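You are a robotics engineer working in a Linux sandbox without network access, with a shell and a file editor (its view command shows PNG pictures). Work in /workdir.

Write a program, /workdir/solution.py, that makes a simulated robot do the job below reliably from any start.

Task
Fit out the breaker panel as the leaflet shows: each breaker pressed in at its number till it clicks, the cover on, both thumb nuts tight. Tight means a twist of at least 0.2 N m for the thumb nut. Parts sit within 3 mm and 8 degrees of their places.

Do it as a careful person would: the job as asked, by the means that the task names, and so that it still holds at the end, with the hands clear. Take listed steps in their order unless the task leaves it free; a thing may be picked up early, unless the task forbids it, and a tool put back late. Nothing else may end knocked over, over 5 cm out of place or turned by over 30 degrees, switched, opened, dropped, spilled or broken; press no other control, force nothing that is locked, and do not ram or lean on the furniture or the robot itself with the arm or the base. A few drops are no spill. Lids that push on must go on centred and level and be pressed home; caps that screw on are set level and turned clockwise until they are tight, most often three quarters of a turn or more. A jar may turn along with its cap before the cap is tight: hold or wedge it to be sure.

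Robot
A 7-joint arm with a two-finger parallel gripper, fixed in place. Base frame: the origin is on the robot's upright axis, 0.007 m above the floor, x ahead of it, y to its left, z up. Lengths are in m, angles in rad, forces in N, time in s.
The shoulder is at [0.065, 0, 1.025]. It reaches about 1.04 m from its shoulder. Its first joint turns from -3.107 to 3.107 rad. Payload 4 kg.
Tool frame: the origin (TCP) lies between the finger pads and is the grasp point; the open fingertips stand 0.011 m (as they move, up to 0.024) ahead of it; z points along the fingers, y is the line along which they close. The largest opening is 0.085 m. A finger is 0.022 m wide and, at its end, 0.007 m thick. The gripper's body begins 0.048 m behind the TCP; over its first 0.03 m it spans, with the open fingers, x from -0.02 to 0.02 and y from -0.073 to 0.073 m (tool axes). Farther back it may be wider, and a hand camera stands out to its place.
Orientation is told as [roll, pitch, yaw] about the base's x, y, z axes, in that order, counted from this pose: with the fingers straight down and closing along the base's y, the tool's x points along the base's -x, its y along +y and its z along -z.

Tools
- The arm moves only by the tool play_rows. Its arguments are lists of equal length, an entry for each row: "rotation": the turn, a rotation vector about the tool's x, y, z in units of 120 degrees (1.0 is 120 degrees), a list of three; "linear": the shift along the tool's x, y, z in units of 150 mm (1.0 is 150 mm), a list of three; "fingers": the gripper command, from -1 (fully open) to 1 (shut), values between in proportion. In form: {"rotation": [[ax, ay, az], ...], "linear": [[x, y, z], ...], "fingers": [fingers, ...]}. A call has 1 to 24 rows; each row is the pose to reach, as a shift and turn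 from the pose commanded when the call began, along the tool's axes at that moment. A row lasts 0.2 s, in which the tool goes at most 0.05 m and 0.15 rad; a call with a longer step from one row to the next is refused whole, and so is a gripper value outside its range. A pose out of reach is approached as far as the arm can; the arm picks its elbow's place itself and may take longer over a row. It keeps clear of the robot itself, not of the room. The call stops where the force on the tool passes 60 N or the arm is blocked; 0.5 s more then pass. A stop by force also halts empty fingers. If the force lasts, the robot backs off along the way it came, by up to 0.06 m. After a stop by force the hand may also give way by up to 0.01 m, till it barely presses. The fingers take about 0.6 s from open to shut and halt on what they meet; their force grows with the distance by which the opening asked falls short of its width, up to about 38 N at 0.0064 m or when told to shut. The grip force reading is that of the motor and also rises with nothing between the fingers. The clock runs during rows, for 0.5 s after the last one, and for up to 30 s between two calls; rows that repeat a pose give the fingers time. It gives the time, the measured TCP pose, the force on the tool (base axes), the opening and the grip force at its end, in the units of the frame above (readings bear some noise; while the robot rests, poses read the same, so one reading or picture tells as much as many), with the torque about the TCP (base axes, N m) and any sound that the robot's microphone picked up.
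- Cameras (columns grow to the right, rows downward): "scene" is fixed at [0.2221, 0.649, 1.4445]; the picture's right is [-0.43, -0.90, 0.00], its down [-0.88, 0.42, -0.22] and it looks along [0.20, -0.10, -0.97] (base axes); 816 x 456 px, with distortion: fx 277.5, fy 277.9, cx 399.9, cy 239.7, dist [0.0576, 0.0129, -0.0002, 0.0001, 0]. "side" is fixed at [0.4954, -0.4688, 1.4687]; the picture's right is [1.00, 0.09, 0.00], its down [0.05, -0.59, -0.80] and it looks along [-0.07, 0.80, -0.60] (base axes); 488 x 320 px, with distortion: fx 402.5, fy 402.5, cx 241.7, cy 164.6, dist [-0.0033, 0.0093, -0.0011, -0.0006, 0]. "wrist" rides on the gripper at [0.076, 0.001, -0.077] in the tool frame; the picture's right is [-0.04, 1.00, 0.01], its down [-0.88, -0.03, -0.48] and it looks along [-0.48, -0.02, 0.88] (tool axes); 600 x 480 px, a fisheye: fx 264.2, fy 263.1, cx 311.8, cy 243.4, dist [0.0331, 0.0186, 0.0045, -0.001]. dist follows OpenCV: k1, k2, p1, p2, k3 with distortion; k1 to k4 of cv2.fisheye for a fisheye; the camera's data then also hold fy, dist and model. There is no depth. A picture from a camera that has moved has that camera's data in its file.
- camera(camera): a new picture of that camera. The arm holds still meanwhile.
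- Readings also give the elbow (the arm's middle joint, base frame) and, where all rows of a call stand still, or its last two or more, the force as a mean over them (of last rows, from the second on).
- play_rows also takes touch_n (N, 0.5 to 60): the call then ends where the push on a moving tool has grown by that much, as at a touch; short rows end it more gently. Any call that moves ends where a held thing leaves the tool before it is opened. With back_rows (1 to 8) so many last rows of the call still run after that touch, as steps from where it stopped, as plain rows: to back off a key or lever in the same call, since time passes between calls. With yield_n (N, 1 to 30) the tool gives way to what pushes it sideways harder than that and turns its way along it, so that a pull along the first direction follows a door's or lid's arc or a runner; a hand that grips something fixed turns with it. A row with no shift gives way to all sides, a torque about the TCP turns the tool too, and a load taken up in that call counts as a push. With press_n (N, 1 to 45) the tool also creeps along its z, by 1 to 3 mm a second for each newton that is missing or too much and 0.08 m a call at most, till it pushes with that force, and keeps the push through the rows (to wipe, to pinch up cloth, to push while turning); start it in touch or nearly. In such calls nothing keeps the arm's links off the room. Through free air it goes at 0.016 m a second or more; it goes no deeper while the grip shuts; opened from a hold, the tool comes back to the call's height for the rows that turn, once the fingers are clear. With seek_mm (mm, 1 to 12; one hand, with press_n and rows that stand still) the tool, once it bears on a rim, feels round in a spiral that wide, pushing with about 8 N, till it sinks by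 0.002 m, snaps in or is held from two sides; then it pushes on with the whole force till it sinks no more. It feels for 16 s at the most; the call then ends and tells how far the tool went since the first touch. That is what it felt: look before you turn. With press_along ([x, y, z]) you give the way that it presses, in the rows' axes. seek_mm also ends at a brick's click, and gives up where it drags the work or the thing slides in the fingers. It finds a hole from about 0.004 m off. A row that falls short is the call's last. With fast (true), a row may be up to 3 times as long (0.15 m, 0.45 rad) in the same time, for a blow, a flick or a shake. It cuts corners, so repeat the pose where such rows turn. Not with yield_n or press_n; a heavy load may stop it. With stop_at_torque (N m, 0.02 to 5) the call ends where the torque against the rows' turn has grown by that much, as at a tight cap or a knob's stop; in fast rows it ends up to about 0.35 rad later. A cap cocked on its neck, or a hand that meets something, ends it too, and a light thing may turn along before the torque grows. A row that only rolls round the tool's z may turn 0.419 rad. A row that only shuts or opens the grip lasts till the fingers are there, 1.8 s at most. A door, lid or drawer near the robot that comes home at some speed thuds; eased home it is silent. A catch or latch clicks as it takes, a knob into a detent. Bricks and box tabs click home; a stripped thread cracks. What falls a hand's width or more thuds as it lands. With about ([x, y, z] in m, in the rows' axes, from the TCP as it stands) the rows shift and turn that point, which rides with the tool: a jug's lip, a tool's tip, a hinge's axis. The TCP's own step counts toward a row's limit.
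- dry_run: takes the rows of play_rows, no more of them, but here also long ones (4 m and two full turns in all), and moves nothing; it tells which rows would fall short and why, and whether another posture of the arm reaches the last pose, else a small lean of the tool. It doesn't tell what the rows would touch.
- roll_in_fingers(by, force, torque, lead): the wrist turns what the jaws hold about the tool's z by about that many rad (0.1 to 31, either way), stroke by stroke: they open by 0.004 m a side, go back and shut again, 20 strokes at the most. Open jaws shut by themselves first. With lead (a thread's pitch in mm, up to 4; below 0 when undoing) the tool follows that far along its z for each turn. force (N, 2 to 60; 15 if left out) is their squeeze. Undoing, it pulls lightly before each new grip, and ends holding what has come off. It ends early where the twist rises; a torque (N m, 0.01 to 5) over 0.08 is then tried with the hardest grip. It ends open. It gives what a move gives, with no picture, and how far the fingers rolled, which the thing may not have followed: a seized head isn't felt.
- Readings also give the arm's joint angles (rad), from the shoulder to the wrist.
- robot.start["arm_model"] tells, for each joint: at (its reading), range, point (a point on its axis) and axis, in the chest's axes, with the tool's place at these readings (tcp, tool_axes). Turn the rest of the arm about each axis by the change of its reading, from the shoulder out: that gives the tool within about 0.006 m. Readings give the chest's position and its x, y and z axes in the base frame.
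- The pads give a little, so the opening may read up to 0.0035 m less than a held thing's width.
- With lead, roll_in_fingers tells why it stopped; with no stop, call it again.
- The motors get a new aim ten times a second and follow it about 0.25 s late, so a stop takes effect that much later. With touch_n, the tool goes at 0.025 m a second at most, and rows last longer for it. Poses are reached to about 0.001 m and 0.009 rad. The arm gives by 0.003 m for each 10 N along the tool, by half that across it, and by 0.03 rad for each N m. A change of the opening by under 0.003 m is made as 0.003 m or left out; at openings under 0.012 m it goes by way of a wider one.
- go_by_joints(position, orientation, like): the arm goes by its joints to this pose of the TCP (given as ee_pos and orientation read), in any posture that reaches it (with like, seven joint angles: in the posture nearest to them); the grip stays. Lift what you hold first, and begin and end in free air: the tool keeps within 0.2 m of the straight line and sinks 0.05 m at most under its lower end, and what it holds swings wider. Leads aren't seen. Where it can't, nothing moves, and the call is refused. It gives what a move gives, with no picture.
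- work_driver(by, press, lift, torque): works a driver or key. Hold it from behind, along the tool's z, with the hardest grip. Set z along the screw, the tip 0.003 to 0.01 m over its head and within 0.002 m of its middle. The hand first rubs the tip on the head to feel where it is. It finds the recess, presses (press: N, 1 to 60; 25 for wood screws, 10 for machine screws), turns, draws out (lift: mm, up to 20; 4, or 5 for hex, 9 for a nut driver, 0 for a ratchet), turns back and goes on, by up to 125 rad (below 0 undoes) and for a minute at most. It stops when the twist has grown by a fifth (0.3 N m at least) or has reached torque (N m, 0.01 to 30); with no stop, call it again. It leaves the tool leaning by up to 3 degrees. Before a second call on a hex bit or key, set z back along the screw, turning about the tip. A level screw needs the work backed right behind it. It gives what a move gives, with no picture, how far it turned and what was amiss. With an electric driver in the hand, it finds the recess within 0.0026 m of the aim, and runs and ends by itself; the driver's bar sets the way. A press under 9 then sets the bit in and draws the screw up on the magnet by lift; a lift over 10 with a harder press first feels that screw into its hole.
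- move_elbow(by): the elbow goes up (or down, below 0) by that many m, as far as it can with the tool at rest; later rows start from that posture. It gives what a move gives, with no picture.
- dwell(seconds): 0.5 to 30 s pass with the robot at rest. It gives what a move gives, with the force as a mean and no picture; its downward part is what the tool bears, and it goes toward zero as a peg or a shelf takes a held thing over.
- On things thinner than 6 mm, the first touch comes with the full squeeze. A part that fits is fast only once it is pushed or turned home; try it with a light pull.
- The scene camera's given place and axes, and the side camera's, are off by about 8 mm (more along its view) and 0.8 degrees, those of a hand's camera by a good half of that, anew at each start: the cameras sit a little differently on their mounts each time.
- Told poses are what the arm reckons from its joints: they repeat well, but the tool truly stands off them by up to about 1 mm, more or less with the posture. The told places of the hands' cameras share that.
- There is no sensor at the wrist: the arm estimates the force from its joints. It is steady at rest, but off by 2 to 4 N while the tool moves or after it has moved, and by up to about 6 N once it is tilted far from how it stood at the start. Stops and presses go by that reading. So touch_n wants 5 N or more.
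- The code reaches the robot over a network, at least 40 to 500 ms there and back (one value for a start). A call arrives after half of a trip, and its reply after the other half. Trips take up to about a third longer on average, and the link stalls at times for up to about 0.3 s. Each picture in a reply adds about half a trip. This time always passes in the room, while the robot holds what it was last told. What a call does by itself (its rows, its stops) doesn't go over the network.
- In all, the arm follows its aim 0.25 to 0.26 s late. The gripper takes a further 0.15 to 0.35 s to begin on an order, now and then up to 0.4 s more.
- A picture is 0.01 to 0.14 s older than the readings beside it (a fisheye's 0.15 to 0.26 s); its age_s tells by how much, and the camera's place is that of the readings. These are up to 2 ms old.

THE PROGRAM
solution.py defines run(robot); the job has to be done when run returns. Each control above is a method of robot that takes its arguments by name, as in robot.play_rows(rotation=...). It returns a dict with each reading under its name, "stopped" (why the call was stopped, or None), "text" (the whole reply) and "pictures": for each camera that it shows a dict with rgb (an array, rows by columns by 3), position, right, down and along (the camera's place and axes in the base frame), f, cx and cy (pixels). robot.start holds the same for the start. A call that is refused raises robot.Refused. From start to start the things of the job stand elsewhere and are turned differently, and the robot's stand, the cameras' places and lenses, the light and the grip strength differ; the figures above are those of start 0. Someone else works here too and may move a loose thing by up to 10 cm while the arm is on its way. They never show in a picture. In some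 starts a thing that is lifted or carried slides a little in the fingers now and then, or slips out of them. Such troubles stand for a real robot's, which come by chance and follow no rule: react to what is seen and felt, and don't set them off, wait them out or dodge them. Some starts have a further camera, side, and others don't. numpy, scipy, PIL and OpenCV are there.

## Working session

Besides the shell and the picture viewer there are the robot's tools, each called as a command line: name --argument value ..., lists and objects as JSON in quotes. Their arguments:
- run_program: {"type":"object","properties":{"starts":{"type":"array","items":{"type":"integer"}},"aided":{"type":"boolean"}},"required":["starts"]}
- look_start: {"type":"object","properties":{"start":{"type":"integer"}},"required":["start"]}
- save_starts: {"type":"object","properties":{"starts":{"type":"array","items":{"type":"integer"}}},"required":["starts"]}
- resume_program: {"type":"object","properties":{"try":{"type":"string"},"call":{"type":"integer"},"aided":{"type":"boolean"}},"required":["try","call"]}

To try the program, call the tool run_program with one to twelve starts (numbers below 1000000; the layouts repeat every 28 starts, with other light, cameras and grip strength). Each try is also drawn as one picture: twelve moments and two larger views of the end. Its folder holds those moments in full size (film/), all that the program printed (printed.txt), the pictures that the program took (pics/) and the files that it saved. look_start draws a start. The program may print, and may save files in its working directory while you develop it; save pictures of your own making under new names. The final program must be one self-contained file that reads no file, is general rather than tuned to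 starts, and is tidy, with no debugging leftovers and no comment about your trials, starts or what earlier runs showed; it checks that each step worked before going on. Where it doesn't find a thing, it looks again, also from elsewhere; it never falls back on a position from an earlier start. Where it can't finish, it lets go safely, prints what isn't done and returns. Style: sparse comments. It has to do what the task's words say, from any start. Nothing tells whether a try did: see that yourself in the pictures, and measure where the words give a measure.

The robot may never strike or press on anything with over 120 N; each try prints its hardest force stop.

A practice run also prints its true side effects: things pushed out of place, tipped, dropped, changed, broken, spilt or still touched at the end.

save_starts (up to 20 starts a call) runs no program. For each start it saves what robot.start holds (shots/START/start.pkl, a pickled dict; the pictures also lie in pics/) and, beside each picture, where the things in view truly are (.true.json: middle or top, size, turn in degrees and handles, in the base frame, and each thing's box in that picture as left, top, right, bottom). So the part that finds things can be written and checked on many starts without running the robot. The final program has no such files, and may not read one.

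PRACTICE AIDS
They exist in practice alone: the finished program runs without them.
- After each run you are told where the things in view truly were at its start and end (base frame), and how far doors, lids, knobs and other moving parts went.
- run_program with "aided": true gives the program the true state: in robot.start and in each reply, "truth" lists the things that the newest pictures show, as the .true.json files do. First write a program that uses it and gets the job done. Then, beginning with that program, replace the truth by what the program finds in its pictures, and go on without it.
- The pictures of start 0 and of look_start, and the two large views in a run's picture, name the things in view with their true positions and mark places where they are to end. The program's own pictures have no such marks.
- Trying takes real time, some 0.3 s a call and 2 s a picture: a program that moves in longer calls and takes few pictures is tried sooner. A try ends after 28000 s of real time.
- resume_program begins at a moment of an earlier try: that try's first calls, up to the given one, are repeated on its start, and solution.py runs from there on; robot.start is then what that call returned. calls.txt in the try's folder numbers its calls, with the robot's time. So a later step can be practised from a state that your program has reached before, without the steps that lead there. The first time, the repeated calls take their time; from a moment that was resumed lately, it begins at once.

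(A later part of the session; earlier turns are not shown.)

```bash
cd /workdir && cat p/f_job.py
```

```text
# ---------------------------------------------------------------- the job

STEPS = [*((amps, (x, 0, SEAT_Z)) for amps, x in SEATS), ('cover', (0, 0, RIM_Z)),
         *(('nut', (*stud, RIM_Z + PLATE_Z)) for stud in STUDS)]
ATTEMPTS = 8
TIGHT, STROKE = .2, 1.2
CAMERA_RIGHT = -np.pi / 2
ARCS = [(.58, CAMERA_RIGHT, np.linspace(-.7, 1., 6)), (.5, -CAMERA_RIGHT, np.linspace(.7, -1., 6)),
        (.64, 0, np.linspace(-.85, .85, 6))]
PANEL_ANGLES = [(-1, -.3, 0), (-1, .1, .45), (-1, 0, 0), (-1, .1, -.45), (0, .1, -.45), (0, .1, .45), (1, -.3, 0),
                (1, .15, 0)]
SPOT_ANGLES = [(0, 0, 0), (-1, 0, .4), (-1, .45, 0), (0, .1, -.45), (1, 0, -.3), (1, -.4, 0)]
NUDGES = np.array([(0, 0, 0), (0, 0, 0), (-1, 0, 0), (1, 0, 0), (0, 1, 0), (0, -1, 0),
                   (1, 1, 0), (1, -1, 0), (-1, 1, 0), (-1, -1, 0)]) * 1.2 * MM


def name_of(kind):
    return f'{kind} A breaker' if kind in CAPS else kind


def apart(a, b):
    """The most that any corner, or end of a nut's axis, lies apart between two poses of a thing."""
    points = corners(a.shape.low, a.shape.high) * (Z if a.kind == 'nut' else 1)
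    return norm(a.world(points) - b.world(points)).max()


class Job:
    def __init__(self, robot):
        self.arm = Arm(robot)
        self.steps = list(STEPS)
        self.panel = self.ground = self.held = self.source = None
        self.leaflet, self.loose, self.misses = [], [], []

    @property
    def table(self):
        return self.panel.frame[2, 3]

    def others(self, *without):
        return [self.panel, *self.leaflet, *(thing for thing in self.loose if thing not in without)]

    def planner(self, *without):
        return Planner(self.others(*without), self.arm, self.table, self.ground, self.misses)

    def place_of(self, offset, panel=None):
        panel = panel or self.panel
        return panel.frame @ pose(np.multiply(offset, MM * panel.scale))

    # ---- looking around

    def look_from(self, frame):
        self.arm.swing(frame)
        return self.arm.look()

    def viewpoint(self, target, distance, quarter_turns, outward, sideways):
        choices = [self.arm.vantage(target, distance, quarter_turns * np.pi / 2, outward + more, sideways)
                   for more in np.arange(0, 1, .08)]
        return min(choices, key=lambda frame: max(.5, strain(frame)))

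    def measure_panel(self):
        """Find the panel and the leaflet, and from several sides the panel's pose and size and the camera's mount."""
        arm = self.arm
        start = np.clip(to_polar(arm.frame)[0], -1, 1)
        for radius, step in itertools.product((.48, .58), (0, 1, 2, -1, -2)):
            views = [self.look_from(from_polar(start + step * np.copysign(.5, .3 - start), radius, 1.07, CAMERA_RIGHT))]
            panel = find_panel(views[0])
            if not panel:
                continue
            views += [self.look_from(self.viewpoint(panel.centre, .24, *angles)) for angles in PANEL_ANGLES]
            views += [self.look_from(self.viewpoint(panel.centre, .38, 1, 0, 0)), *self.look_at_leaflet(panel, .12)]
            panel = fit(views, panel, slack=(.02, .02, .03, 0, 0, .1), reaches=(20, 14, 9, 6, 4, 3, 3), calibrate=True)
            if support(views, panel) > .5:
                leaflet = find_leaflet(*views[-2:], panel) or find_leaflet(*self.look_at_leaflet(panel, .07), panel)
                self.panel, self.leaflet = panel, [leaflet] if leaflet else []
                return
            arm.mount.frame = arm.mount.told
        raise Setback('the panel was not found')

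    def look_at_leaflet(self, panel, beyond):
        bearing, radius, height = to_polar(pose(panel.frame[:3, 3]))[:3]
        return [self.look_from(from_polar(bearing + side, radius + beyond, height + .33, 0, .3))
                for side in (-.04, .04)]

    def look_around(self, spot, distance):
        views = []
        for angles in SPOT_ANGLES:
            goal, planner = self.viewpoint(np.r_[spot[:2], self.table + .04], distance, *angles), self.planner()
            path = planner.free(goal, WIDEST, None) and planner.route(goal)
            if path:
                self.arm.follow(path)
                views.append(self.arm.look())
        self.rise()
        return views

    def survey(self, *places):
        """Find the parts that are still to be fitted; look closer and from more sides as long as any is in doubt."""
        found, views, bearing = [], [], to_polar(pose(self.panel.centre))[0]
        for radius, roll, offsets in ARCS:
            views += [self.look_from(from_polar(bearing + offset, radius, self.table + .31, roll, 1.5 * (radius - .5)))
                      for offset in offsets]
            self.find(found, views)
            for place in [*(thing.centre for thing in self.loose if thing not in self.best_of(found, SURE)), *places]:
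                if self.missing(found):
                    self.find(found, self.look_around(place, .34 if 'cover' in self.missing(found) else .25) or views)
            if len(self.loose) == len(self.steps):
                break
            places = [self.panel.centre] if places and len(views) == len(offsets) else []
        if self.ground is None:
            feet = np.concatenate([thing.outline for thing in self.others()])
            self.ground = cv2.convexHull(feet[:, :2].astype(np.float32))

    def wanted(self):
        return collections.Counter(kind for kind, _ in self.steps)

    def best_of(self, found, least):
        things = [thing for _, thing in distinct(found, least)]
        return [thing for kind, count in self.wanted().items()
                for thing in [thing for thing in things if thing.kind == kind][:count]]

    def missing(self, found):
        return set(self.wanted() - collections.Counter(thing.kind for thing in self.best_of(found, SURE)))

    def find(self, found, views):
        """Add to the (score, thing) pairs what the views show of the missing parts."""
        def add(kinds, finder, *more):
            if self.missing(found) & kinds:
                found.extend(finder(views, self.panel, [self.panel, *self.leaflet, *self.best_of(found, SURE)], *more))

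        add(set(CAPS), find_breakers, self.missing(found))
        add({'cover'}, find_cover)
        add({'cover'}, find_fallen_cover)
        for amps in CAPS:
            add({amps}, find_fallen_breakers, amps)
        add({'nut'}, find_nuts)
        add({'nut'}, find_fallen_nuts)
        self.loose = self.best_of(found, .5)

    # ---- taking and carrying

    def travel(self, goal):
        arm = self.arm
        if not self.held:
            arm.jaws = WIDEST
        path = self.planner().route(goal, arm.opening if self.held else WIDEST, self.held)
        if not path:
            raise Setback('there is no free way')
        arm.follow(path)
        self.check_grip()

    def check_grip(self):
        if self.held and abs(self.arm.opening + .001 - self.source[1].width) > .004:
            raise Setback(f'the {name_of(self.held.kind)} is not in the fingers as it should be')

    def close_look(self, thing):
        """The thing's pose from where the hand is now."""
        view, others = self.arm.look(), self.others(thing)
        score, seen = best_fit([view], [thing], others, reaches=(12, 7, 4, 3))
        if thing.kind != 'cover':
            twin = pose(Z * .0158 * thing.scale, OVERTURNED) if thing.kind == 'nut' else pose(rotation=turn(Z * np.pi))
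            rival = best_fit([view], [seen.at(seen.frame @ twin)], others)
            score, seen = rival if rival[0] > score + .01 else (score, seen)
        if score < .45:
            raise Setback(f'the {name_of(thing.kind)} is not where it was')
        return seen

    def pick(self, thing, grip):
        """Take the thing and lift it a little; False if a closer look asks for a new plan."""
        arm = self.arm
        self.travel(moved(thing.frame @ grip.frame, Z * LOOK_HEIGHT))
        planned, thing.frame = thing.at(thing.frame), self.close_look(thing).frame
        if apart(thing, planned) > .005:
            return False
        if thing.kind == 'nut' and abs(thing.frame[2, 2]) > .9:
            thing.frame = moved(planned.frame, thing.centre - planned.centre)
        goal = thing.frame @ grip.frame
        entry = goal @ pose(-Z * .005)
        self.misses.append(goal)
        arm.set_jaws(grip.opening)
        arm.settle(backed(entry, .04))
        if not arm.play([entry, goal], touch_n=12):
            raise Setback(f'the fingers met something beside the {name_of(thing.kind)}')
        arm.set_jaws(0)
        self.loose.remove(thing)
        self.held, self.source = thing.at(inverse(arm.frame) @ thing.frame), (arm.frame, grip)
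        self.check_grip()
        view = arm.look()
        seen = fit([view], thing, self.others(), slack=(.002, .002, .0003, 0, 0, .03), reaches=(9, 5, 3, 3))
        if support([view], seen, self.others()) > .4:
            self.held = seen.at(inverse(view.tool) @ seen.frame)
        arm.follow(between(arm.frame, moved(goal, Z * LIFT_HEIGHT), .012))
        self.check_grip()
        return True

    def remeasure(self, view):
        """See how the held thing sits in the fingers now."""
        self.check_grip()
        before, others = self.held.at(view.tool @ self.held.frame), self.others()
        slack = np.array([.003, .003, .003, .05, .05, .02])
        score, seen = best_fit([view], [before], others, slack=slack, reaches=(5, 3, 3))
        if score < .8:
            guesses = [before.at(view.tool @ pose([x, 0, z], turn(Y * pivot)) @ self.held.frame)
                       for x, z, pivot in itertools.product((0, -.012, .012), (0, .006, .015), (0, -.25, .25))]
            slid = best_fit([view], guesses, others, slack=4 * slack, reaches=(20, 14, 9, 6, 4, 3, 3))
            score, seen = slid if slid[0] > score + .08 else (score, seen)
        if score < .4:
            raise Setback(f'the {name_of(before.kind)} has shifted in the fingers')
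        if apart(seen, before) > .001 and score > support([view], before, others) + .2:
            self.held = seen.at(inverse(view.tool) @ seen.frame)

    def tool_for(self, place, above=0.):
        return moved(place, Z * above) @ inverse(self.held.frame)

    def release(self, opening=None):
        arm = self.arm
        arm.set_jaws(opening or self.source[1].opening)
        self.held = None
        arm.glide(from_polar(*raised(to_polar(arm.aim), arm.aim[2, 3] + LOOK_HEIGHT)), .02)

    def set_down(self, target):
        arm = self.arm
        self.travel(self.tool_for(target.frame, LIFT_HEIGHT))
        self.remeasure(arm.look())
        arm.follow(between(arm.frame, self.tool_for(target.frame, .012), .012))
        arm.glide(self.tool_for(target.frame, -.0005), .005, touch_n=8)
        self.loose.append(target)
        self.release()

    def fetch(self, kind, place):
        """Get a part into the hand the way it is fitted, setting it down in between as often as that takes."""
        for _ in range(8):
            thing, move = self.plan(kind, place)
            if self.pick(thing, move.grip):
                if not move.target:
                    return
                self.set_down(move.target)
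        raise Setback(f'the {name_of(kind)} does not stay as it is put')

    def plan(self, kind, place):
        """The next move of a part of this kind, or of one that is in its way."""
        def nearest(things, point):
            return sorted(things, key=lambda thing: norm(thing.centre - point))

        parts = nearest((thing for thing in self.loose if thing.kind == kind), self.arm.frame[:3, 3])
        parts.sort(key=lambda part: norm(part.centre - self.panel.centre) > self.panel.radius)
        for part in parts:
            move = self.planner(part).next_move(part, place)
            if move:
                return part, move
        for count, part in itertools.product((2, 3, 4), parts):
            crowd = nearest(self.loose, part.centre)[:count]
            wish = self.planner(*crowd).next_move(part, place)
            hand = wish and hand_at(part.frame @ wish.grip.frame, WIDEST)
            for other in crowd[:0:-1] if wish else ():
                move = self.planner(other).regrip(other, place, [hand, other])
                if move:
                    return other, move
        raise Setback(f'there is no way to take the {name_of(kind)}' if parts else f'no {name_of(kind)} is seen')

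    # ---- fitting

    def sight(self, view, offset, *parts):
        """The place on the panel as the picture shows it from this posture, past the parts in the way."""
        parts = [*parts, self.held.at(view.tool @ self.held.frame)] if self.held else list(parts)
        slack = (.0003, .0003, .0002, 0, 0, .001)
        return self.place_of(offset, fit([view], self.panel, self.others()[1:] + parts, slack, (4, 3, 3)))

    def height_over(self, place):
        return (self.arm.frame @ self.held.frame - place)[2, 3]

    def line_up(self, offset, above, shift):
        """Hold the part over its place, look at both, and correct the difference."""
        arm, shift = self.arm, self.panel.frame[:3, :3] @ shift
        arm.follow(between(arm.frame, self.tool_for(moved(self.place_of(offset), shift), above), .02))
        view = arm.look()
        self.remeasure(view)
        return self.sight(view, offset)

    def fit_breaker(self, offset):
        arm, axes, aside = self.arm, self.panel.frame[:3, :3], .004 * X
        self.travel(self.tool_for(moved(self.place_of(offset), axes @ aside), .09))
        place = self.line_up(offset, .09, aside)
        arm.settle(self.tool_for(moved(place, axes @ aside), .085))
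        if not arm.glide(self.tool_for(moved(place, axes @ aside), .018), touch_n=10):
            raise Setback('the breaker met something over its seat')
        for nudge in NUDGES:
            place = moved(self.line_up(offset, .018, aside), axes @ nudge)
            arm.settle(self.tool_for(place, .016))
            clicked = self.press(place)
            arm.glide(self.tool_for(place, 0 if clicked else .018), .008)
            if clicked:
                return self.release()
        raise Setback('the breaker does not click in')

    def press(self, place):
        """Push down harder step by step, until the breaker clicks or proves to stand on something."""
        arm = self.arm
        for depth in np.arange(-.012, .04, .004):
            arm.glide(self.tool_for(place, -depth), .005)
            height = self.height_over(place)
            if ('snap' in arm.heard or 'click' in arm.heard) and height < .004:
                return True
            self.check_grip()
            if arm.stopped or arm.force[2] > (10 if height > .004 else 48) or norm(arm.force[:2]) > 25:
                return False
        return False

    def fit_cover(self, offset):
        arm, axes = self.arm, self.panel.frame[:3, :3]
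        self.travel(self.tool_for(self.place_of(offset), .045))
        self.line_up(offset, .045, 0 * X)
        for nudge in NUDGES:
            place = moved(self.line_up(offset, .022, 0 * X), axes @ nudge)
            arm.settle(self.tool_for(place, .02))
            arm.glide(self.tool_for(place, -.001), .004, touch_n=7)
            view = arm.look()
            self.remeasure(view)
            if apart(self.held.at(view.tool @ self.held.frame), self.held.at(place)) < .005:
                return self.release()
            arm.glide(moved(arm.aim, Z * .025), .008)
        raise Setback('the cover does not go down over the studs')

    def fit_nut(self, offset):
        """The strokes are short and lie across the row of breakers, so that the open fingers stay off it."""
        arm, place = self.arm, self.place_of(offset)
        across = np.diag([np.sign(offset[0]), -np.sign(offset[0]), -1]) @ turn(-Z * .7)
        width = NUT_WIDTH * MM * self.panel.scale
        grip = pose(Z * (.0045 + tip_ahead(width)), across)
        if self.held:
            self.held = self.held.at(pose(self.held.frame[:3, 3], across.T))
        self.travel(moved(place @ grip, Z * .032))
        view = arm.look()
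        place = self.sight(view, offset)
        if self.held:
            self.remeasure(view)
            if not any(self.start_thread(moved(place, 1.5 * nudge)) for nudge in NUDGES[1:6]):
                raise Setback('the nut does not take on its stud')
            place[:2, 3] = (place + arm.frame @ self.held.frame)[:2, 3] / 2
        self.held = None
        self.tighten(place @ grip, width)
        self.release(width + .006)

    def start_thread(self, place):
        """Feel the nut onto its stud, turn it under a light push, and try it with a light pull."""
        arm = self.arm
        arm.settle(self.tool_for(place, .02))
        self.check_grip()
        arm.send([pose()] * 3, press_n=10, seek_mm=5)
        if arm.stopped or self.height_over(place) < .007:
            arm.send([pose(Z * .0035)])
            arm.roll(0, STROKE, .21)
            self.check_grip()
            before = arm.frame[2, 3]
            for pull in np.arange(0, .016, .003):
                arm.send([pose(-Z * .003)])
                if arm.frame[2, 3] - before > .0012:
                    break
                if pull > .005 and arm.force[2] < -7:
                    return arm.send([pose(Z * pull)])
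        arm.send([pose(-Z * .02)])
        self.remeasure(arm.look())
        return False

    def tighten(self, first, width):
        arm, idle, firm, astray = self.arm, [], 0, True
        for _ in range(50):
            if astray:
                arm.set_jaws(width + .006)
                arm.settle(first)
            else:
                arm.roll(width + .006, -STROKE)
            idle.append(arm.twist)
            astray = not arm.roll(0, STROKE, .21, stop_at_torque=.4) or arm.twist - np.median(idle) > 1.4 * TIGHT
            if abs(arm.opening - width) > .004:
                break
            if astray:
                twists = []
                for _ in range(5):
                    arm.roll(0, .05)
                    twists.append(arm.twist - np.median(idle))
                firm += np.mean(twists) > 1.4 * TIGHT
                if np.mean(twists) > 2.2 * TIGHT or firm == 3:
                    return
        self.release(width + .006)
        raise Setback('the nut does not get tight')

    def confirm(self, kind, offset):
        """See that the part sits in its place now that it is let go."""
        view, part = self.arm.look(), Thing(kind, self.place_of(offset), self.panel.scale)
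        part = part.at(self.sight(view, offset, part))
        score, seen = best_fit([view], [part], self.others(), slack=(.003, .003, .001, .01, .01, .03))
        if score < .4 or apart(seen, part) > .005:
            raise Setback(f'the {name_of(kind)} does not sit in its place')

    def press_again(self):
        """Press on the fitted breakers with shut fingers, after one was heard to come loose."""
        arm = self.arm
        for _, x in SEATS[:len(STEPS) - len(self.steps)]:
            cap = self.place_of((x, -7, SEAT_Z + CAP_TOP))
            touch = min((cap @ pose(Z * tip_ahead(0), way) for way in (OVERTURNED, DOWN)), key=strain)
            self.travel(moved(touch, Z * .04))
            arm.set_jaws(0)
            arm.settle(moved(touch, Z * .012))
            arm.send([pose()] * 24, press_n=42)
            arm.send([pose(-Z * .03), pose(-Z * .06)])
        arm.popped = False

    def fit_next(self):
        kind, offset = self.steps[0]
        place = self.place_of(offset)
        there = [thing for thing in self.loose if thing.kind == kind
                 and apart(thing, thing.at(place)) < {'nut': .009, 'cover': .003}.get(kind, 0)]
        if there:
            self.loose.remove(there[0])
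        else:
            self.fetch(kind, place)
        if self.held or kind == 'nut':
            {'cover': self.fit_cover, 'nut': self.fit_nut}.get(kind, self.fit_breaker)(offset)
            self.confirm(kind, offset)
        self.panel.shape = self.panel.shape.joined(SHAPES[kind], offset)
        del self.steps[0]
        if self.arm.popped:
            self.press_again()

    # ---- the whole

    def rise(self):
        arm, here = self.arm, to_polar(self.arm.frame)
        arm.aim = arm.frame
        arm.play(sweep([here, raised(here, max(here[2], self.table + .16))]))
        arm.jaws, goal = WIDEST, from_polar(here[0], .5, self.table + .31, np.clip(here[3], -2, 2))
        arm.play(self.planner().route(goal) or sweep([to_polar(arm.frame), to_polar(goal)]))

    def put_back(self):
        """Set what is still held down where it was taken from."""
        arm, (home, _) = self.arm, self.source
        arm.set_jaws(0)
        if arm.opening > .005:
            arm.glide(moved(arm.aim, Z * .02), .01)
            arm.play(self.planner().route(moved(home, Z * LIFT_HEIGHT), arm.opening, self.held) or [arm.aim])
            arm.glide(moved(arm.aim, Z * (home - arm.aim)[2, 3]), .005, touch_n=6)
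            self.release(min(WIDEST, arm.opening + .012))

    def clear_hand(self):
        """Empty the hand and raise it; gives the place where it was let go."""
        if self.held:
            with contextlib.suppress(Setback):
                self.put_back()
        self.held, place = None, self.arm.frame[:3, 3]
        self.rise()
        return place

    def run(self):
        setbacks = 0
        while self.steps and setbacks < ATTEMPTS:
            try:
                if not self.panel:
                    self.measure_panel()
                    self.survey()
                elif setbacks:
                    self.survey(self.clear_hand())
                self.fit_next()
                setbacks = 0
            except (Setback, ValueError, cv2.error) as trouble:
                print(f'Setback: {trouble}.')
                setbacks += 1
        if self.panel:
            with contextlib.suppress(Setback):
                self.clear_hand()


def run(robot):
    job = Job(robot)
    job.run()
    left = ', '.join(name_of(kind) for kind, _ in job.steps)
    print(f'Not done: {left}.' if left else 'The panel is fitted out.')
```

```bash
cd /workdir && cat p/d_arm.py; cat t5.py; cat dv.py; ls runs/028_start76; cat runs/028_start76/printed.txt
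```

```text
# ---------------------------------------------------------------- the arm

def from_polar(bearing, radius, height, roll, outward=0., sideways=0.):
    """A tool pose about the shoulder; with no roll, the camera is on the far side of the hand."""
    heading = turn(Z * bearing)
    return pose(np.r_[SHOULDER[:2] + radius * heading[:2, 0], height],
                heading @ turn([sideways, -outward, 0]) @ turn(Z * (np.pi + roll)) @ DOWN)


def to_polar(frame):
    x, y, _ = frame[:3, 3] - SHOULDER
    axes = turn(-Z * np.arctan2(y, x)) @ frame[:3, :3]
    lean = unit(np.array([axes[1, 2], -axes[0, 2], 0])) * np.arccos(np.clip(-axes[2, 2], -1, 1))
    level = turn(-lean) @ axes[:, 0]
    return np.array([np.arctan2(y, x), np.hypot(x, y), frame[2, 3], np.arctan2(level[1], level[0]), -lean[1], lean[0]])


def wrist_of(frame):
    return frame[..., :3, 3] - HAND * frame[..., :3, 2] - SHOULDER


def strain(frame):
    """Near 0 for an easy pose, 1 and more for one that the arm should not be sent to; takes stacks of poses too."""
    wrist = wrist_of(frame)
    stretch = norm(wrist)
    elbow = np.arccos(np.clip((stretch ** 2 - UPPER_ARM ** 2 - FOREARM ** 2) / (2 * UPPER_ARM * FOREARM), -1, 1))
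    pitch = np.arccos(wrist[..., 2] / stretch) + np.arctan2(np.sin(elbow), FOREARM / UPPER_ARM + np.cos(elbow))
    outward, upward = np.einsum('...i,...ij->...j', unit(wrist[..., :2]), frame[..., :2, :3]), frame[..., 2, :3]
    forearm = outward * np.sin(pitch)[..., None] + upward * np.cos(pitch)[..., None]
    bend, roll = np.arccos(np.clip(forearm[..., 2], -1, 1)), np.arctan2(forearm[..., 1], forearm[..., 0])
    inward = outward[..., 2] * np.cos(pitch) - upward[..., 2] * np.sin(pitch)
    twist = np.arccos(np.clip(inward / (np.sin(bend) + 1e-9), -1, 1))
    return np.max([9 * ((stretch < .27) | (stretch > .731)), (stretch - .69) / .041, (.36 - stretch) / .09,
                   (bend - 1.75) / .24, (.6 - bend) / .4, (abs(roll) - 1.9) / .85, (twist - 1.7) / .7], 0)


def between(start, goal, step=.045):
    shift, spin = goal[:3, 3] - start[:3, 3], turn_of(goal[:3, :3] @ start[:3, :3].T)
    count = int(max(norm(shift) / step, norm(spin) / .14)) + 1
    return [moved(start, shift * k / count, spin * k / count) for k in range(1, count + 1)]


def stations(keys):
    """Polar poses, a row apart, along a path that runs straight from key to key in polar terms."""
    path = []
    for a, b in zip(keys, keys[1:]):
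        d = b - a
        count = int(max(norm(d[:3] * [max(a[1], b[1]), 1, 1]) / .035, (abs(d[0] + d[3]) + norm(d[4:])) / .125) + .99)
        path += [a + d * k / count for k in range(1, count + 1)]
    return path or keys[-1:]


def sweep(keys):
    return [from_polar(*station) for station in stations(keys)]


class Arm:
    def __init__(self, robot):
        self.robot, self.popped = robot, False
        self.note(robot.start)
        self.aim, self.jaws = self.frame, WIDEST
        picture = robot.start.get('pictures', {}).get('wrist') or robot.camera(camera='wrist')['pictures']['wrist']
        self.mount = Mount(inverse(self.frame) @ camera_frame(picture))

    def note(self, reply):
        self.frame = pose(reply['ee_pos'], Rotation.from_euler('xyz', reply['orientation']).as_matrix() @ DOWN)
        self.force, self.twist, self.opening = np.array(reply['contact_force']), reply['ft_torque'][2], reply['opening']
        self.heard, self.wrist_angle = str(reply.get('heard') or ''), reply['joint angles'][6]
        self.popped |= 'pop' in self.heard
        self.stopped = reply.get('stopped') or ('out of reach' if 'out of reach' in reply.get('text', '') else '')

    def orders(self, rows):
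        spins = [np.zeros(3)]
        for row in rows:
            spin = turn_of(row[:3, :3])
            spins.append(spin + 2 * np.pi * unit(spin) * round((spins[-1] - spin) @ unit(spin) / (2 * np.pi)))
        return dict(rotation=(spins[1:] / np.radians(120)).tolist(),
                    linear=[(row[:3, 3] / .15).tolist() for row in rows],
                    fingers=[float(np.clip(1 - 2 * self.jaws / WIDEST, -1, 1))] * len(rows))

    def allows(self, path):
        rows, stride = [inverse(self.aim) @ frame for frame in path], len(path) // 24 + 1
        try:
            return not any('fall short' in self.robot.dry_run(**self.orders(rows[k::stride]))['text']
                           for k in range(stride))
        except self.robot.Refused:
            return False

    def send(self, rows, **options):
        try:
            self.note(self.robot.play_rows(**self.orders(rows), **options))
        except self.robot.Refused as refusal:
            raise Setback(f'a move was refused: {refusal}') from None
        self.aim = self.frame if self.stopped else self.aim @ rows[-1]
        if 'left the tool' in self.stopped:
            raise Setback('the part slipped out of the fingers')
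        return not self.stopped

    def play(self, frames, **options):
        """Go through the poses; tells whether the tool got to the last one."""
        frames = [row for a, b in zip([self.aim] + frames, frames) for row in between(a, b)]
        return all(self.send([inverse(self.aim) @ frame for frame in frames[first:first + 24]], **options)
                   for first in range(0, len(frames), 24))

    def roll(self, jaws, angle, step=.41, **options):
        """Set the jaws, then turn about the tool's axis."""
        self.jaws = jaws
        return self.send([pose(rotation=turn(Z * a)) for a in np.linspace(0, angle, int(abs(angle) / step) + 2)],
                         **options)

    def glide(self, goal, step=.03, **options):
        return self.play(between(self.aim, goal, step), **options)

    def follow(self, path):
        """A move through free air."""
        self.aim = self.frame
        if not self.play(path + path[-1:]):
            raise Setback(f'the arm stopped on its way: {self.stopped}')

    def settle(self, goal):
        """Go to a pose in free air and take out what the arm falls short of it."""
        for _ in range(3):
            self.follow(between(self.frame, goal, .02))
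            miss = inverse(goal) @ self.frame
            if norm(miss[:3, 3]) < .0004 and norm(turn_of(miss[:3, :3])) < .003:
                break

    def swing(self, goal):
        """Go towards a pose high over the table, as far as the arm can."""
        here, self.aim = to_polar(self.frame), self.frame
        here[3] += 2 * np.pi * round((self.wrist_angle - here[3]) / (2 * np.pi))
        path = sweep([here, to_polar(goal)])
        while path and not self.allows(path):
            del path[-3:]
        if not self.play(path + path[-1:]) and 'force' in self.stopped:
            raise Setback(f'the arm stopped on its way: {self.stopped}')

    def set_jaws(self, opening):
        self.jaws = opening
        self.play([self.aim] * 2)

    def look(self):
        return View(self.robot.camera(camera='wrist')['pictures']['wrist'], self.mount, self.opening)

    def vantage(self, target, distance, roll, outward=0., sideways=0.):
        """The tool pose that puts the target in the free part of the picture."""
        axes = from_polar(*to_polar(pose(target))[:3], roll, outward, sideways)[:3, :3]
        return pose(target - axes @ (self.mount.frame[:3, 3] + distance * np.array([-.15, 0, 1])), axes)


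from dv import *
def world(f):
    W=[]
    for k,f,sc,parts in pickle.load(open(f,'rb')):
        W.append(Thing(k,f,sc,Shape([box(l[0]/MM,h[0]/MM,l[1]/MM,h[1]/MM,l[2]/MM,h[2]/MM) for l,h in parts]) if k=='leaflet' else None))
    return W
class A:
    allows=lambda s,p:True
def job_of(W):
    j=Job.__new__(Job); j.arm=A(); P=j.panel=W[0]; j.leaflet=[t for t in W if t.kind=='leaflet']; j.loose=[t for t in W[1:] if t.kind!='leaflet']; j.misses=[]
    j.ground=cv2.convexHull(np.concatenate([t.outline for t in W])[:,:2].astype(np.float32)); return j
def simk(j,amps,x):
    P=j.panel; j.arm.frame=from_polar(*to_polar(P.frame)[:2],j.table+.2,-1.57); t0=time.time(); o=f'{amps}'
    for k in range(6):
        try: t,p=j.plan(amps,P.frame@pose([x*MM,0,.01]))
        except Setback: o+=' FAIL'; break
        if not p.target: o+=f' F{p.cost:.1f}'; j.loose.remove(t); break
        o+=f" {'' if t.kind==amps else t.kind}{'U' if p[2].frame[2,2]>.9 else 'S'}{p[0]:.1f}"; j.loose.remove(t); j.loose.append(p.target); j.arm.frame=moved(p.target.frame@p.grip.frame,Z*.075)
    return o+(f' ({time.time()-t0:.0f}s)' if time.time()-t0>3 else '')
def sim(s):
    j=job_of(world(s))
    print(s[-18:],' | '.join(simk(j,*e) for e in SEATS+[('cover',0),('nut',0),('nut',0)]),flush=True)
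if __name__=='__main__':
    for s in sys.argv[1:]: sim(s)
import sys,json,glob,os,pickle,time
from mont import mont
from tr import truth
for f in sorted(glob.glob('/workdir/p/[a-y]_*.py')): exec(compile(open(f).read(),f,'exec'))
np.set_printoptions(precision=4,suppress=True,linewidth=170)
def pic(f):
    f=f.replace('.png','').replace('.json','')
    p=json.load(open(f+'.json')); p['rgb']=cv2.imread(f+'.png')[:,:,::-1].copy(); return p
def mount_of(s):
    st=pickle.load(open(f'shots/{s}/start.pkl','rb'))
    return Mount(inverse(pose(st['ee_pos'],Rotation.from_euler('xyz',st['orientation']).as_matrix()@DOWN))@camera_frame(st['pictures']['wrist']))
def views_of(d,s):
    m=mount_of(s); return [View(pic(f),m,.085) for f in sorted(glob.glob(d+'/pics/*_wrist.png'))]
def draw(v,things,k=1,mask=True):
    im=v.rgb[:,:,::-1].astype(np.uint8).copy()
    if mask: im[v.clear==0,0]=130
    im=cv2.resize(im,None,fx=k,fy=k,interpolation=cv2.INTER_CUBIC)
    for t in things:
        P,n,o=trace(v,t,[u for u in things if u is not t],3)
        for u,e in zip(v.project(P),o):
            x,y=np.round((u+.5)*k-.5).astype(int); im[y:y+1+(k>1),x:x+1+(k>1)]=(0,255,0) if abs(e)<1.2 else (0,0,255)
    return im
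def yaw(T): return np.arctan2(T[1,0],T[0,0])

def run_state(d):
    import re
    s=int(d.split('start')[-1]); 
    p0=pic(d+'/pics/000_wrist.png')
    W=[Thing(k,f,sc,Shape([box(l[0]/MM,h[0]/MM,l[1]/MM,h[1]/MM,l[2]/MM,h[2]/MM) for l,h in parts]) if k=='leaflet' else None) for k,f,sc,parts in pickle.load(open(d+'/world.pkl','rb'))]
    l=[l for l in open(d+'/log.txt') if 'measure_panel' in l][0]
    e=np.array(list(map(float,re.findall(r'\[([^\]]*)\]',l)[-1].split())))*1e-3
    m=Mount(np.load(d+'/told.npy')) if os.path.exists(d+'/told.npy') else mount_of(s)
    m.frame=m.told@pose(e[:3],turn(e[3:]))
    calls=[int(l.split()[0]) for l in open(d+'/calls.txt') if 'camera' in l]
    files=sorted(glob.glob(d+'/pics/*_wrist.png'),key=lambda f:int(os.path.basename(f).split('_')[0]))[1:]
    return W,lambda a,b=None,o=.085:[View(pic(f),m,o) for c,f in zip(calls,files) if a<=c<=(b or a)]
def truth_at(d,n,name):
    T=[t for k,t in pickle.load(open(d+'/truth.pkl','rb')) if n-25<=k<=n]; R={}
    for t in T:
        for x in (t['things'] if isinstance(t,dict) else t):
            if name in x['name']: R[tuple(np.round(x['centre'],2))]=(x['centre'],x['yaw'],x.get('tilt'))
    return list(R.values())
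def crops(vs,c,things=(),h=55,k=2):
    row=[]
    for v in vs:
        u=(v.project(np.array(c))*k).astype(int).clip(0,[600*k,480*k]); im=np.pad(draw(v,things,k),((h*k,h*k),(h*k,h*k),(0,0))); row.append(im[u[1]:u[1]+2*h*k,u[0]:u[0]+2*h*k])
    row=(row+[0*row[0]]*6)[:6]
    return (255*(np.hstack(row)/255)**.7).astype(np.uint8)
def staged(d,n):
    W,V=run_state(d); P=W[0]
    for k,o in STEPS[:n]: P.shape=P.shape.joined(SHAPES[k],o)
    return P,[P]+[t for t in W if t.kind=='leaflet'],V,W
def aim_of(vs,P):
    A=np.zeros((3,3)); b=np.zeros(3)
    for v in vs:
        d=unit(v.tool[:3,:3]@[-.15,0,1]); M=np.eye(3)-np.outer(d,d); A+=M; b+=M@v.eye[:3,3]
    return np.r_[np.linalg.solve(A,b)[:2],P.frame[2,3]]
calls.txt
film
film.png
log.txt
pics
printed.txt
solution.py
told.npy
world.pkl
Setback: the part slipped out of the fingers.
Setback: the part slipped out of the fingers.
Setback: there is no way to take the nut.
Setback: there is no way to take the nut.
Setback: there is no way to take the nut.
Setback: there is no way to take the nut.
Setback: there is no way to take the nut.
Setback: there is no way to take the nut.
Not done: nut.
```

```bash
cd /workdir && cat p/a_head.py; cat rb.py
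```

```text
"""Fit out the breaker panel: five breakers, the cover and two thumb nuts.

Everything is found with the wrist camera, by fitting solid models of the parts to the edges in its pictures.
Poses are 4 x 4 matrices in the base frame. Part shapes are in mm; their common scale is measured.
"""
import collections
import contextlib
import functools
import itertools

import cv2
import numpy as np
from scipy.spatial.transform import Rotation

MM = 1e-3
X, Y, Z = np.eye(3)
DOWN = np.diag([-1., 1., -1.])
SHOULDER = np.array([.06, 0., 1.025])
UPPER_ARM, FOREARM, HAND = .4208, .3143, .3095
WIDEST = .085

# The leaflet's plan, in its order: rating, and the middle of its seat along the panel.
SEATS = [(40, -63.5), (20, -25.4), (15, 0.), (30, 38.1), (20, 76.2)]
SEAT_Z, RIM_Z, STUD_TOP, PLATE_Z, NUT_WIDTH = 10., 56., 68., 2., 26.6
STUDS = [(-116., 20.), (116., 20.)]
HANDLES = (47.9, -60.)
CAP_TOP, CAP_MIDDLE = 61.5, 53 * MM * Z

TABLE, BLACK, DARK, WALL, RIM, WHITE, PLATE, RED, BLUE, GREEN, ORANGE, VAGUE = range(12)
SHADES = np.log([[210, 203, 178], [25, 25, 25], [58, 58, 58], [92, 94, 98], [145, 148, 155], [215, 215, 210],
                 [160, 168, 175], [200, 75, 65], [65, 92, 175], [60, 140, 80], [210, 125, 48],
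                 [128, 128, 128]]).astype(np.float32)
CAPS = {40: (ORANGE, 24.5), 30: (GREEN, 24.5), 20: (RED, 12.), 15: (BLUE, 12.)}


class Setback(Exception):
    """A step did not work out, but may be tried again."""


# ---------------------------------------------------------------- geometry

def norm(v):
    return np.linalg.norm(v, axis=-1)


def unit(v):
    return v / (norm(v)[..., None] + 1e-12)


def turn(vector):
    return cv2.Rodrigues(np.array(vector, float))[0]


def turn_of(rotation):
    return Rotation.from_matrix(rotation).as_rotvec()


def pose(place=(0, 0, 0), rotation=np.eye(3)):
    frame = np.eye(4)
    frame[:3, :3], frame[:3, 3] = rotation, place
    return frame


def inverse(frame):
    return pose(-frame[:3, 3] @ frame[:3, :3], frame[:3, :3].T)


def apply(frame, points):
    return points @ frame[:3, :3].T + frame[:3, 3]


def moved(frame, shift, spin=(0, 0, 0)):
    return pose(frame[:3, 3] + shift, turn(spin) @ frame[:3, :3])


def corners(low, high):
    return np.array(list(itertools.product(*zip(low, high))))


# ---------------------------------------------------------------- shapes

class Prism:
    """A convex, counter-clockwise outline drawn up from z0 to z1."""

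    def __init__(self, outline, z0, z1, paint, sharp=True):
        flat = np.array(outline, float) * MM
        low, high = (np.c_[flat, np.full(len(flat), z * MM)] for z in (z0, z1))
        sides = unit(np.cross(np.roll(low, -1, 0) - low, Z))
        self.normals = np.r_[sides, [Z, -Z]].astype(np.float32)
        self.offsets = np.r_[(sides * low).sum(1), z1 * MM, -z0 * MM]
        self.vertices, self.low, self.high, self.paint = np.r_[low, high], low.min(0), high.max(0), paint
        self.edges = list(zip(high, np.roll(high, -1, 0))) if sharp else []
        if sharp and z1 - z0 > 2.9:
            self.edges += list(zip(low, np.roll(low, -1, 0))) + list(zip(low, high))
        self.shifted = lambda x, y, z: Prism(np.add(outline, (x, y)), z0 + z, z1 + z, paint, sharp)

    def skin(self):
        """Points on the faces of the bounding box, and the radius that closes the gaps between them."""
        size = self.high - self.low
        gap, radius = (.008, 0) if np.median(size) < .051 and size.max() < .075 else (.02, .006)
        grid = np.array(list(itertools.product(*map(np.linspace, self.low, self.high, (size / gap + 2).astype(int)))))
        return grid[(np.isclose(grid, self.low) | np.isclose(grid, self.high)).any(1)], radius


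def box(x0, x1, y0, y1, z0, z1, paint=VAGUE, sharp=True):
    (x0, x1), (y0, y1) = sorted((x0, x1)), sorted((y0, y1))
    return Prism([(x0, y0), (x1, y0), (x1, y1), (x0, y1)], z0, z1, paint, sharp)


def disc(x, y, radius, z0, z1, paint, sides=10):
    angles = np.arange(sides) * 2 * np.pi / sides
    radius /= np.cos(np.pi / sides)
    return Prism(np.c_[x + radius * np.cos(angles), y + radius * np.sin(angles)], z0, z1, paint)


class Shape:
    """Painted prisms, points along their edges, and the boxes that the hand has to keep off."""

    def __init__(self, parts, bulk=None, spacing=.003):
        self.parts, self.bulk = parts, bulk or parts
        self.low, self.high = np.min([p.low for p in parts], 0), np.max([p.high for p in parts], 0)
        self.corners = np.array([corners(part.low, part.high) for part in self.bulk])
        self.vertices = np.concatenate([part.vertices for part in self.bulk])
        samples = [(a + (b - a) * (k + .5) / n, unit(b - a)) for part in parts for a, b in part.edges
                   for n in [max(1, int(norm(b - a) / spacing))] for k in range(n)]
        self.points, self.tangents = np.reshape(samples, (-1, 2, 3)).transpose(1, 0, 2)

    def joined(self, other, offset):
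        return Shape(self.parts + [part.shifted(*offset) for part in other.parts],
                     self.bulk + [part.shifted(*offset) for part in other.bulk], .004)


def panel_bed():
    return [box(-94.8, 94.8, -46, 70.2, 7.2, 9.9, DARK), box(-89, 89, 52.2, 67.8, 9.9, 10, WHITE),
            box(-79.8, 79.8, -69.9, -59.9, 17.9, 18, WHITE), box(-79.8, 79.8, -69.9, -59.9, 3, 17.9, WALL, False)]


def panel_shape():
    x, y = 134.6, 84.7
    walls = [(-x, x, -y, 4 - y), (-x, x, y - 4, y), (-x, 4 - x, -y, y), (x - 4, x, -y, y)]
    bulk = [box(*wall, 0, RIM_Z, WALL, False) for wall in walls] + panel_bed()
    bulk += [disc(*stud, 7, 3, RIM_Z - .1, VAGUE) for stud in STUDS]
    bulk += [disc(*stud, 2.5, RIM_Z, STUD_TOP, VAGUE) for stud in STUDS]
    bulk += [box(side * x, side * (x + 24), -11, 11, 0, 5, VAGUE, False) for side in (-1, 1)]
    trim = [box(*wall, RIM_Z, RIM_Z + .1, RIM) for wall in walls] + [box(-x, x, -y, y, 0, 3, WALL)]
    return Shape(bulk + trim + [disc(*stud, 7, RIM_Z - .1, RIM_Z, RIM) for stud in STUDS], bulk, .005)


def cover_shape():
    x, y, wide, deep = 136.8, 86.9, 89, 21.8
    strips = [(-x, x, -y, -deep), (-x, x, deep, y), (-x, -wide, -deep, deep), (wide, x, -deep, deep)]
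    bulk = [box(*strip, 0, PLATE_Z, PLATE) for strip in strips]
    bulk += [box(-24.3, 24.3, at - 5.5, at + 5.5, PLATE_Z, 19.9, DARK) for at in HANDLES]
    marks = [box(-88.6, 88.6, -41.8, -26.7, PLATE_Z, PLATE_Z + .1, WHITE)]
    return Shape(bulk + marks + [disc(*stud, 3.3, PLATE_Z, PLATE_Z + .1, TABLE) for stud in STUDS], bulk, .004)


def breaker_shape(paint, half):
    bulk = [box(-half, half, -36.9, 36.9, 0, 43.8, DARK), box(-half, half, -20.9, 20.9, 43.8, CAP_TOP, paint),
            box(6 - half, half - 6, 5.3, 12.7, CAP_TOP, 69.3, DARK)]
    screws = [disc(x, -29, 3.4, 43.8, 44.8, WHITE, 8) for x in ((-12.7, 12.7) if half > 20 else (0,))]
    return Shape(bulk + screws, bulk, .0024)


def nut_shape():
    body = [disc(0, 0, 8.5, 0, 4, DARK, 12), disc(0, 0, 13.2, 4, 15.8, DARK, 20)]
    return Shape(body + [disc(0, 0, 3, z, z + .1, BLACK) for z in (-.1, 15.8)], body)


SHAPES = {amps: breaker_shape(*cap) for amps, cap in CAPS.items()}
SHAPES.update(panel=panel_shape(), cover=cover_shape(), nut=nut_shape(),
              bed=Shape(panel_bed() + [box(-112, 112, -76, 76, 7, 7.1, WALL), box(-125, 125, -89, 89, 6.9, 7)]))


def tip_ahead(opening):
    """How far the fingertips stand ahead of the TCP."""
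    return np.sqrt(.0571 ** 2 - (.0376 - (WIDEST - opening) / 2) ** 2) - .032


@functools.lru_cache(None)
def hand_shape(opening_mm):
    y, tip = opening_mm / 2, tip_ahead(opening_mm * MM) / MM
    parts = [box(-38, 38, -44, 44, -140, -78), box(-32, 32, -44, 44, -78, -60)]
    for s in (-1, 1):
        parts += [box(-11, 11, s * y, s * (y + 8), tip - 16, tip),
                  box(-11, 11, s * y, s * (y + 14), tip - 37, tip - 16),
                  box(-20, 20, s * (y - 4), s * (y + 22), tip - 45, tip - 37),
                  box(-20, 20, s * (y - 14), s * (y + 31), tip - 62, tip - 45),
                  box(-20, 20, s * (y - 28), s * (y / 2 + 52), -95, tip - 62)]
    return Shape(parts, parts + [box(38, 106, -36, 36, -118, -71), box(-60, 75, -47, 47, -175, -118),
                                 box(-60, -38, -35, 35, -118, -85), box(-47, 47, -47, 47, -360, -175)])


class Thing:
    def __init__(self, kind, frame, scale=1., shape=None):
        self.kind, self.frame, self.scale, self.shape = kind, frame, scale, shape or SHAPES[kind]

    def at(self, frame):
        return Thing(self.kind, frame, self.scale, self.shape)

    def world(self, points):
        return apply(self.frame, np.asarray(points) * self.scale)

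    @property
    def centre(self):
        return self.world((self.shape.low + self.shape.high) / 2)

    @property
    def outline(self):
        return self.world(corners(self.shape.low, self.shape.high))

    @property
    def bottom(self):
        return self.world(self.shape.vertices)[:, 2].min()

    @property
    def radius(self):
        return norm(self.shape.high - self.shape.low) * self.scale / 2

    def laid(self, spot, rotation):
        """The same thing turned so, resting with its middle over the spot."""
        turned = self.at(pose(rotation=rotation))
        return self.at(pose(spot - np.r_[turned.centre[:2], turned.bottom], rotation))


def cast(things, origin, rays):
    """Distance and paint of the first surface along each ray."""
    depth, paint = np.full(len(rays), 9., np.float32), np.full(len(rays), TABLE)
    for thing in things:
        towards = thing.centre - origin
        near = np.flatnonzero(towards @ towards - (rays @ towards) ** 2 < thing.radius ** 2)
        if not len(near):
            continue
        start = apply(inverse(thing.frame), origin) / thing.scale
        local = (rays[near] @ thing.frame[:3, :3] / thing.scale).T.astype(np.float32)
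        for part in thing.shape.parts:
            rate = part.normals @ local
            rate[rate == 0] = 1e-9
            reach = (part.offsets - part.normals @ start).astype(np.float32)[:, None] / rate
            enter, leave = np.where(rate < 0, reach, 0).max(0), np.where(rate > 0, reach, 9).min(0)
            hit = (enter < leave) & (enter < depth[near])
            depth[near[hit]], paint[near[hit]] = enter[hit], part.paint
    return depth, paint


"""rebuild world.pkl / told.npy / log.txt for a run of the clean program"""
from dv import *
for d in sys.argv[1:]:
    s=int(d.split('start')[-1]); m=mount_of(s); np.save(d+'/told.npy',m.told)
    files=sorted(glob.glob(d+'/pics/*_wrist.png'),key=lambda f:int(os.path.basename(f).split('_')[0]))[1:]
    vs=[View(pic(f),m,.085) for f in files[:26]]
    while not (P:=find_panel(vs[0])): vs.pop(0)
    P=fit(vs[:12],P,slack=(.02,.02,.03,0,0,.1),reaches=(20,14,9,6,4,3,3),calibrate=True)
    j=Job.__new__(Job); j.panel=P; j.leaflet=[find_leaflet(*vs[10:12],P)]; j.steps=list(STEPS); j.find([],vs[12:18])
    pickle.dump([(t.kind,t.frame,t.scale,[(p.low,p.high) for p in t.shape.parts]) for t in j.others()],open(d+'/world.pkl','wb'))
    e=inverse(m.told)@m.frame; open(d+'/log.txt','w').write('#1 measure_panel ['+' '.join(f'{x*1e3:.2f}' for x in np.r_[e[:3,3],turn_of(e[:3,:3])])+']\n')
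    print(d,P.frame[:3,3],P.scale,len(j.loose))
```

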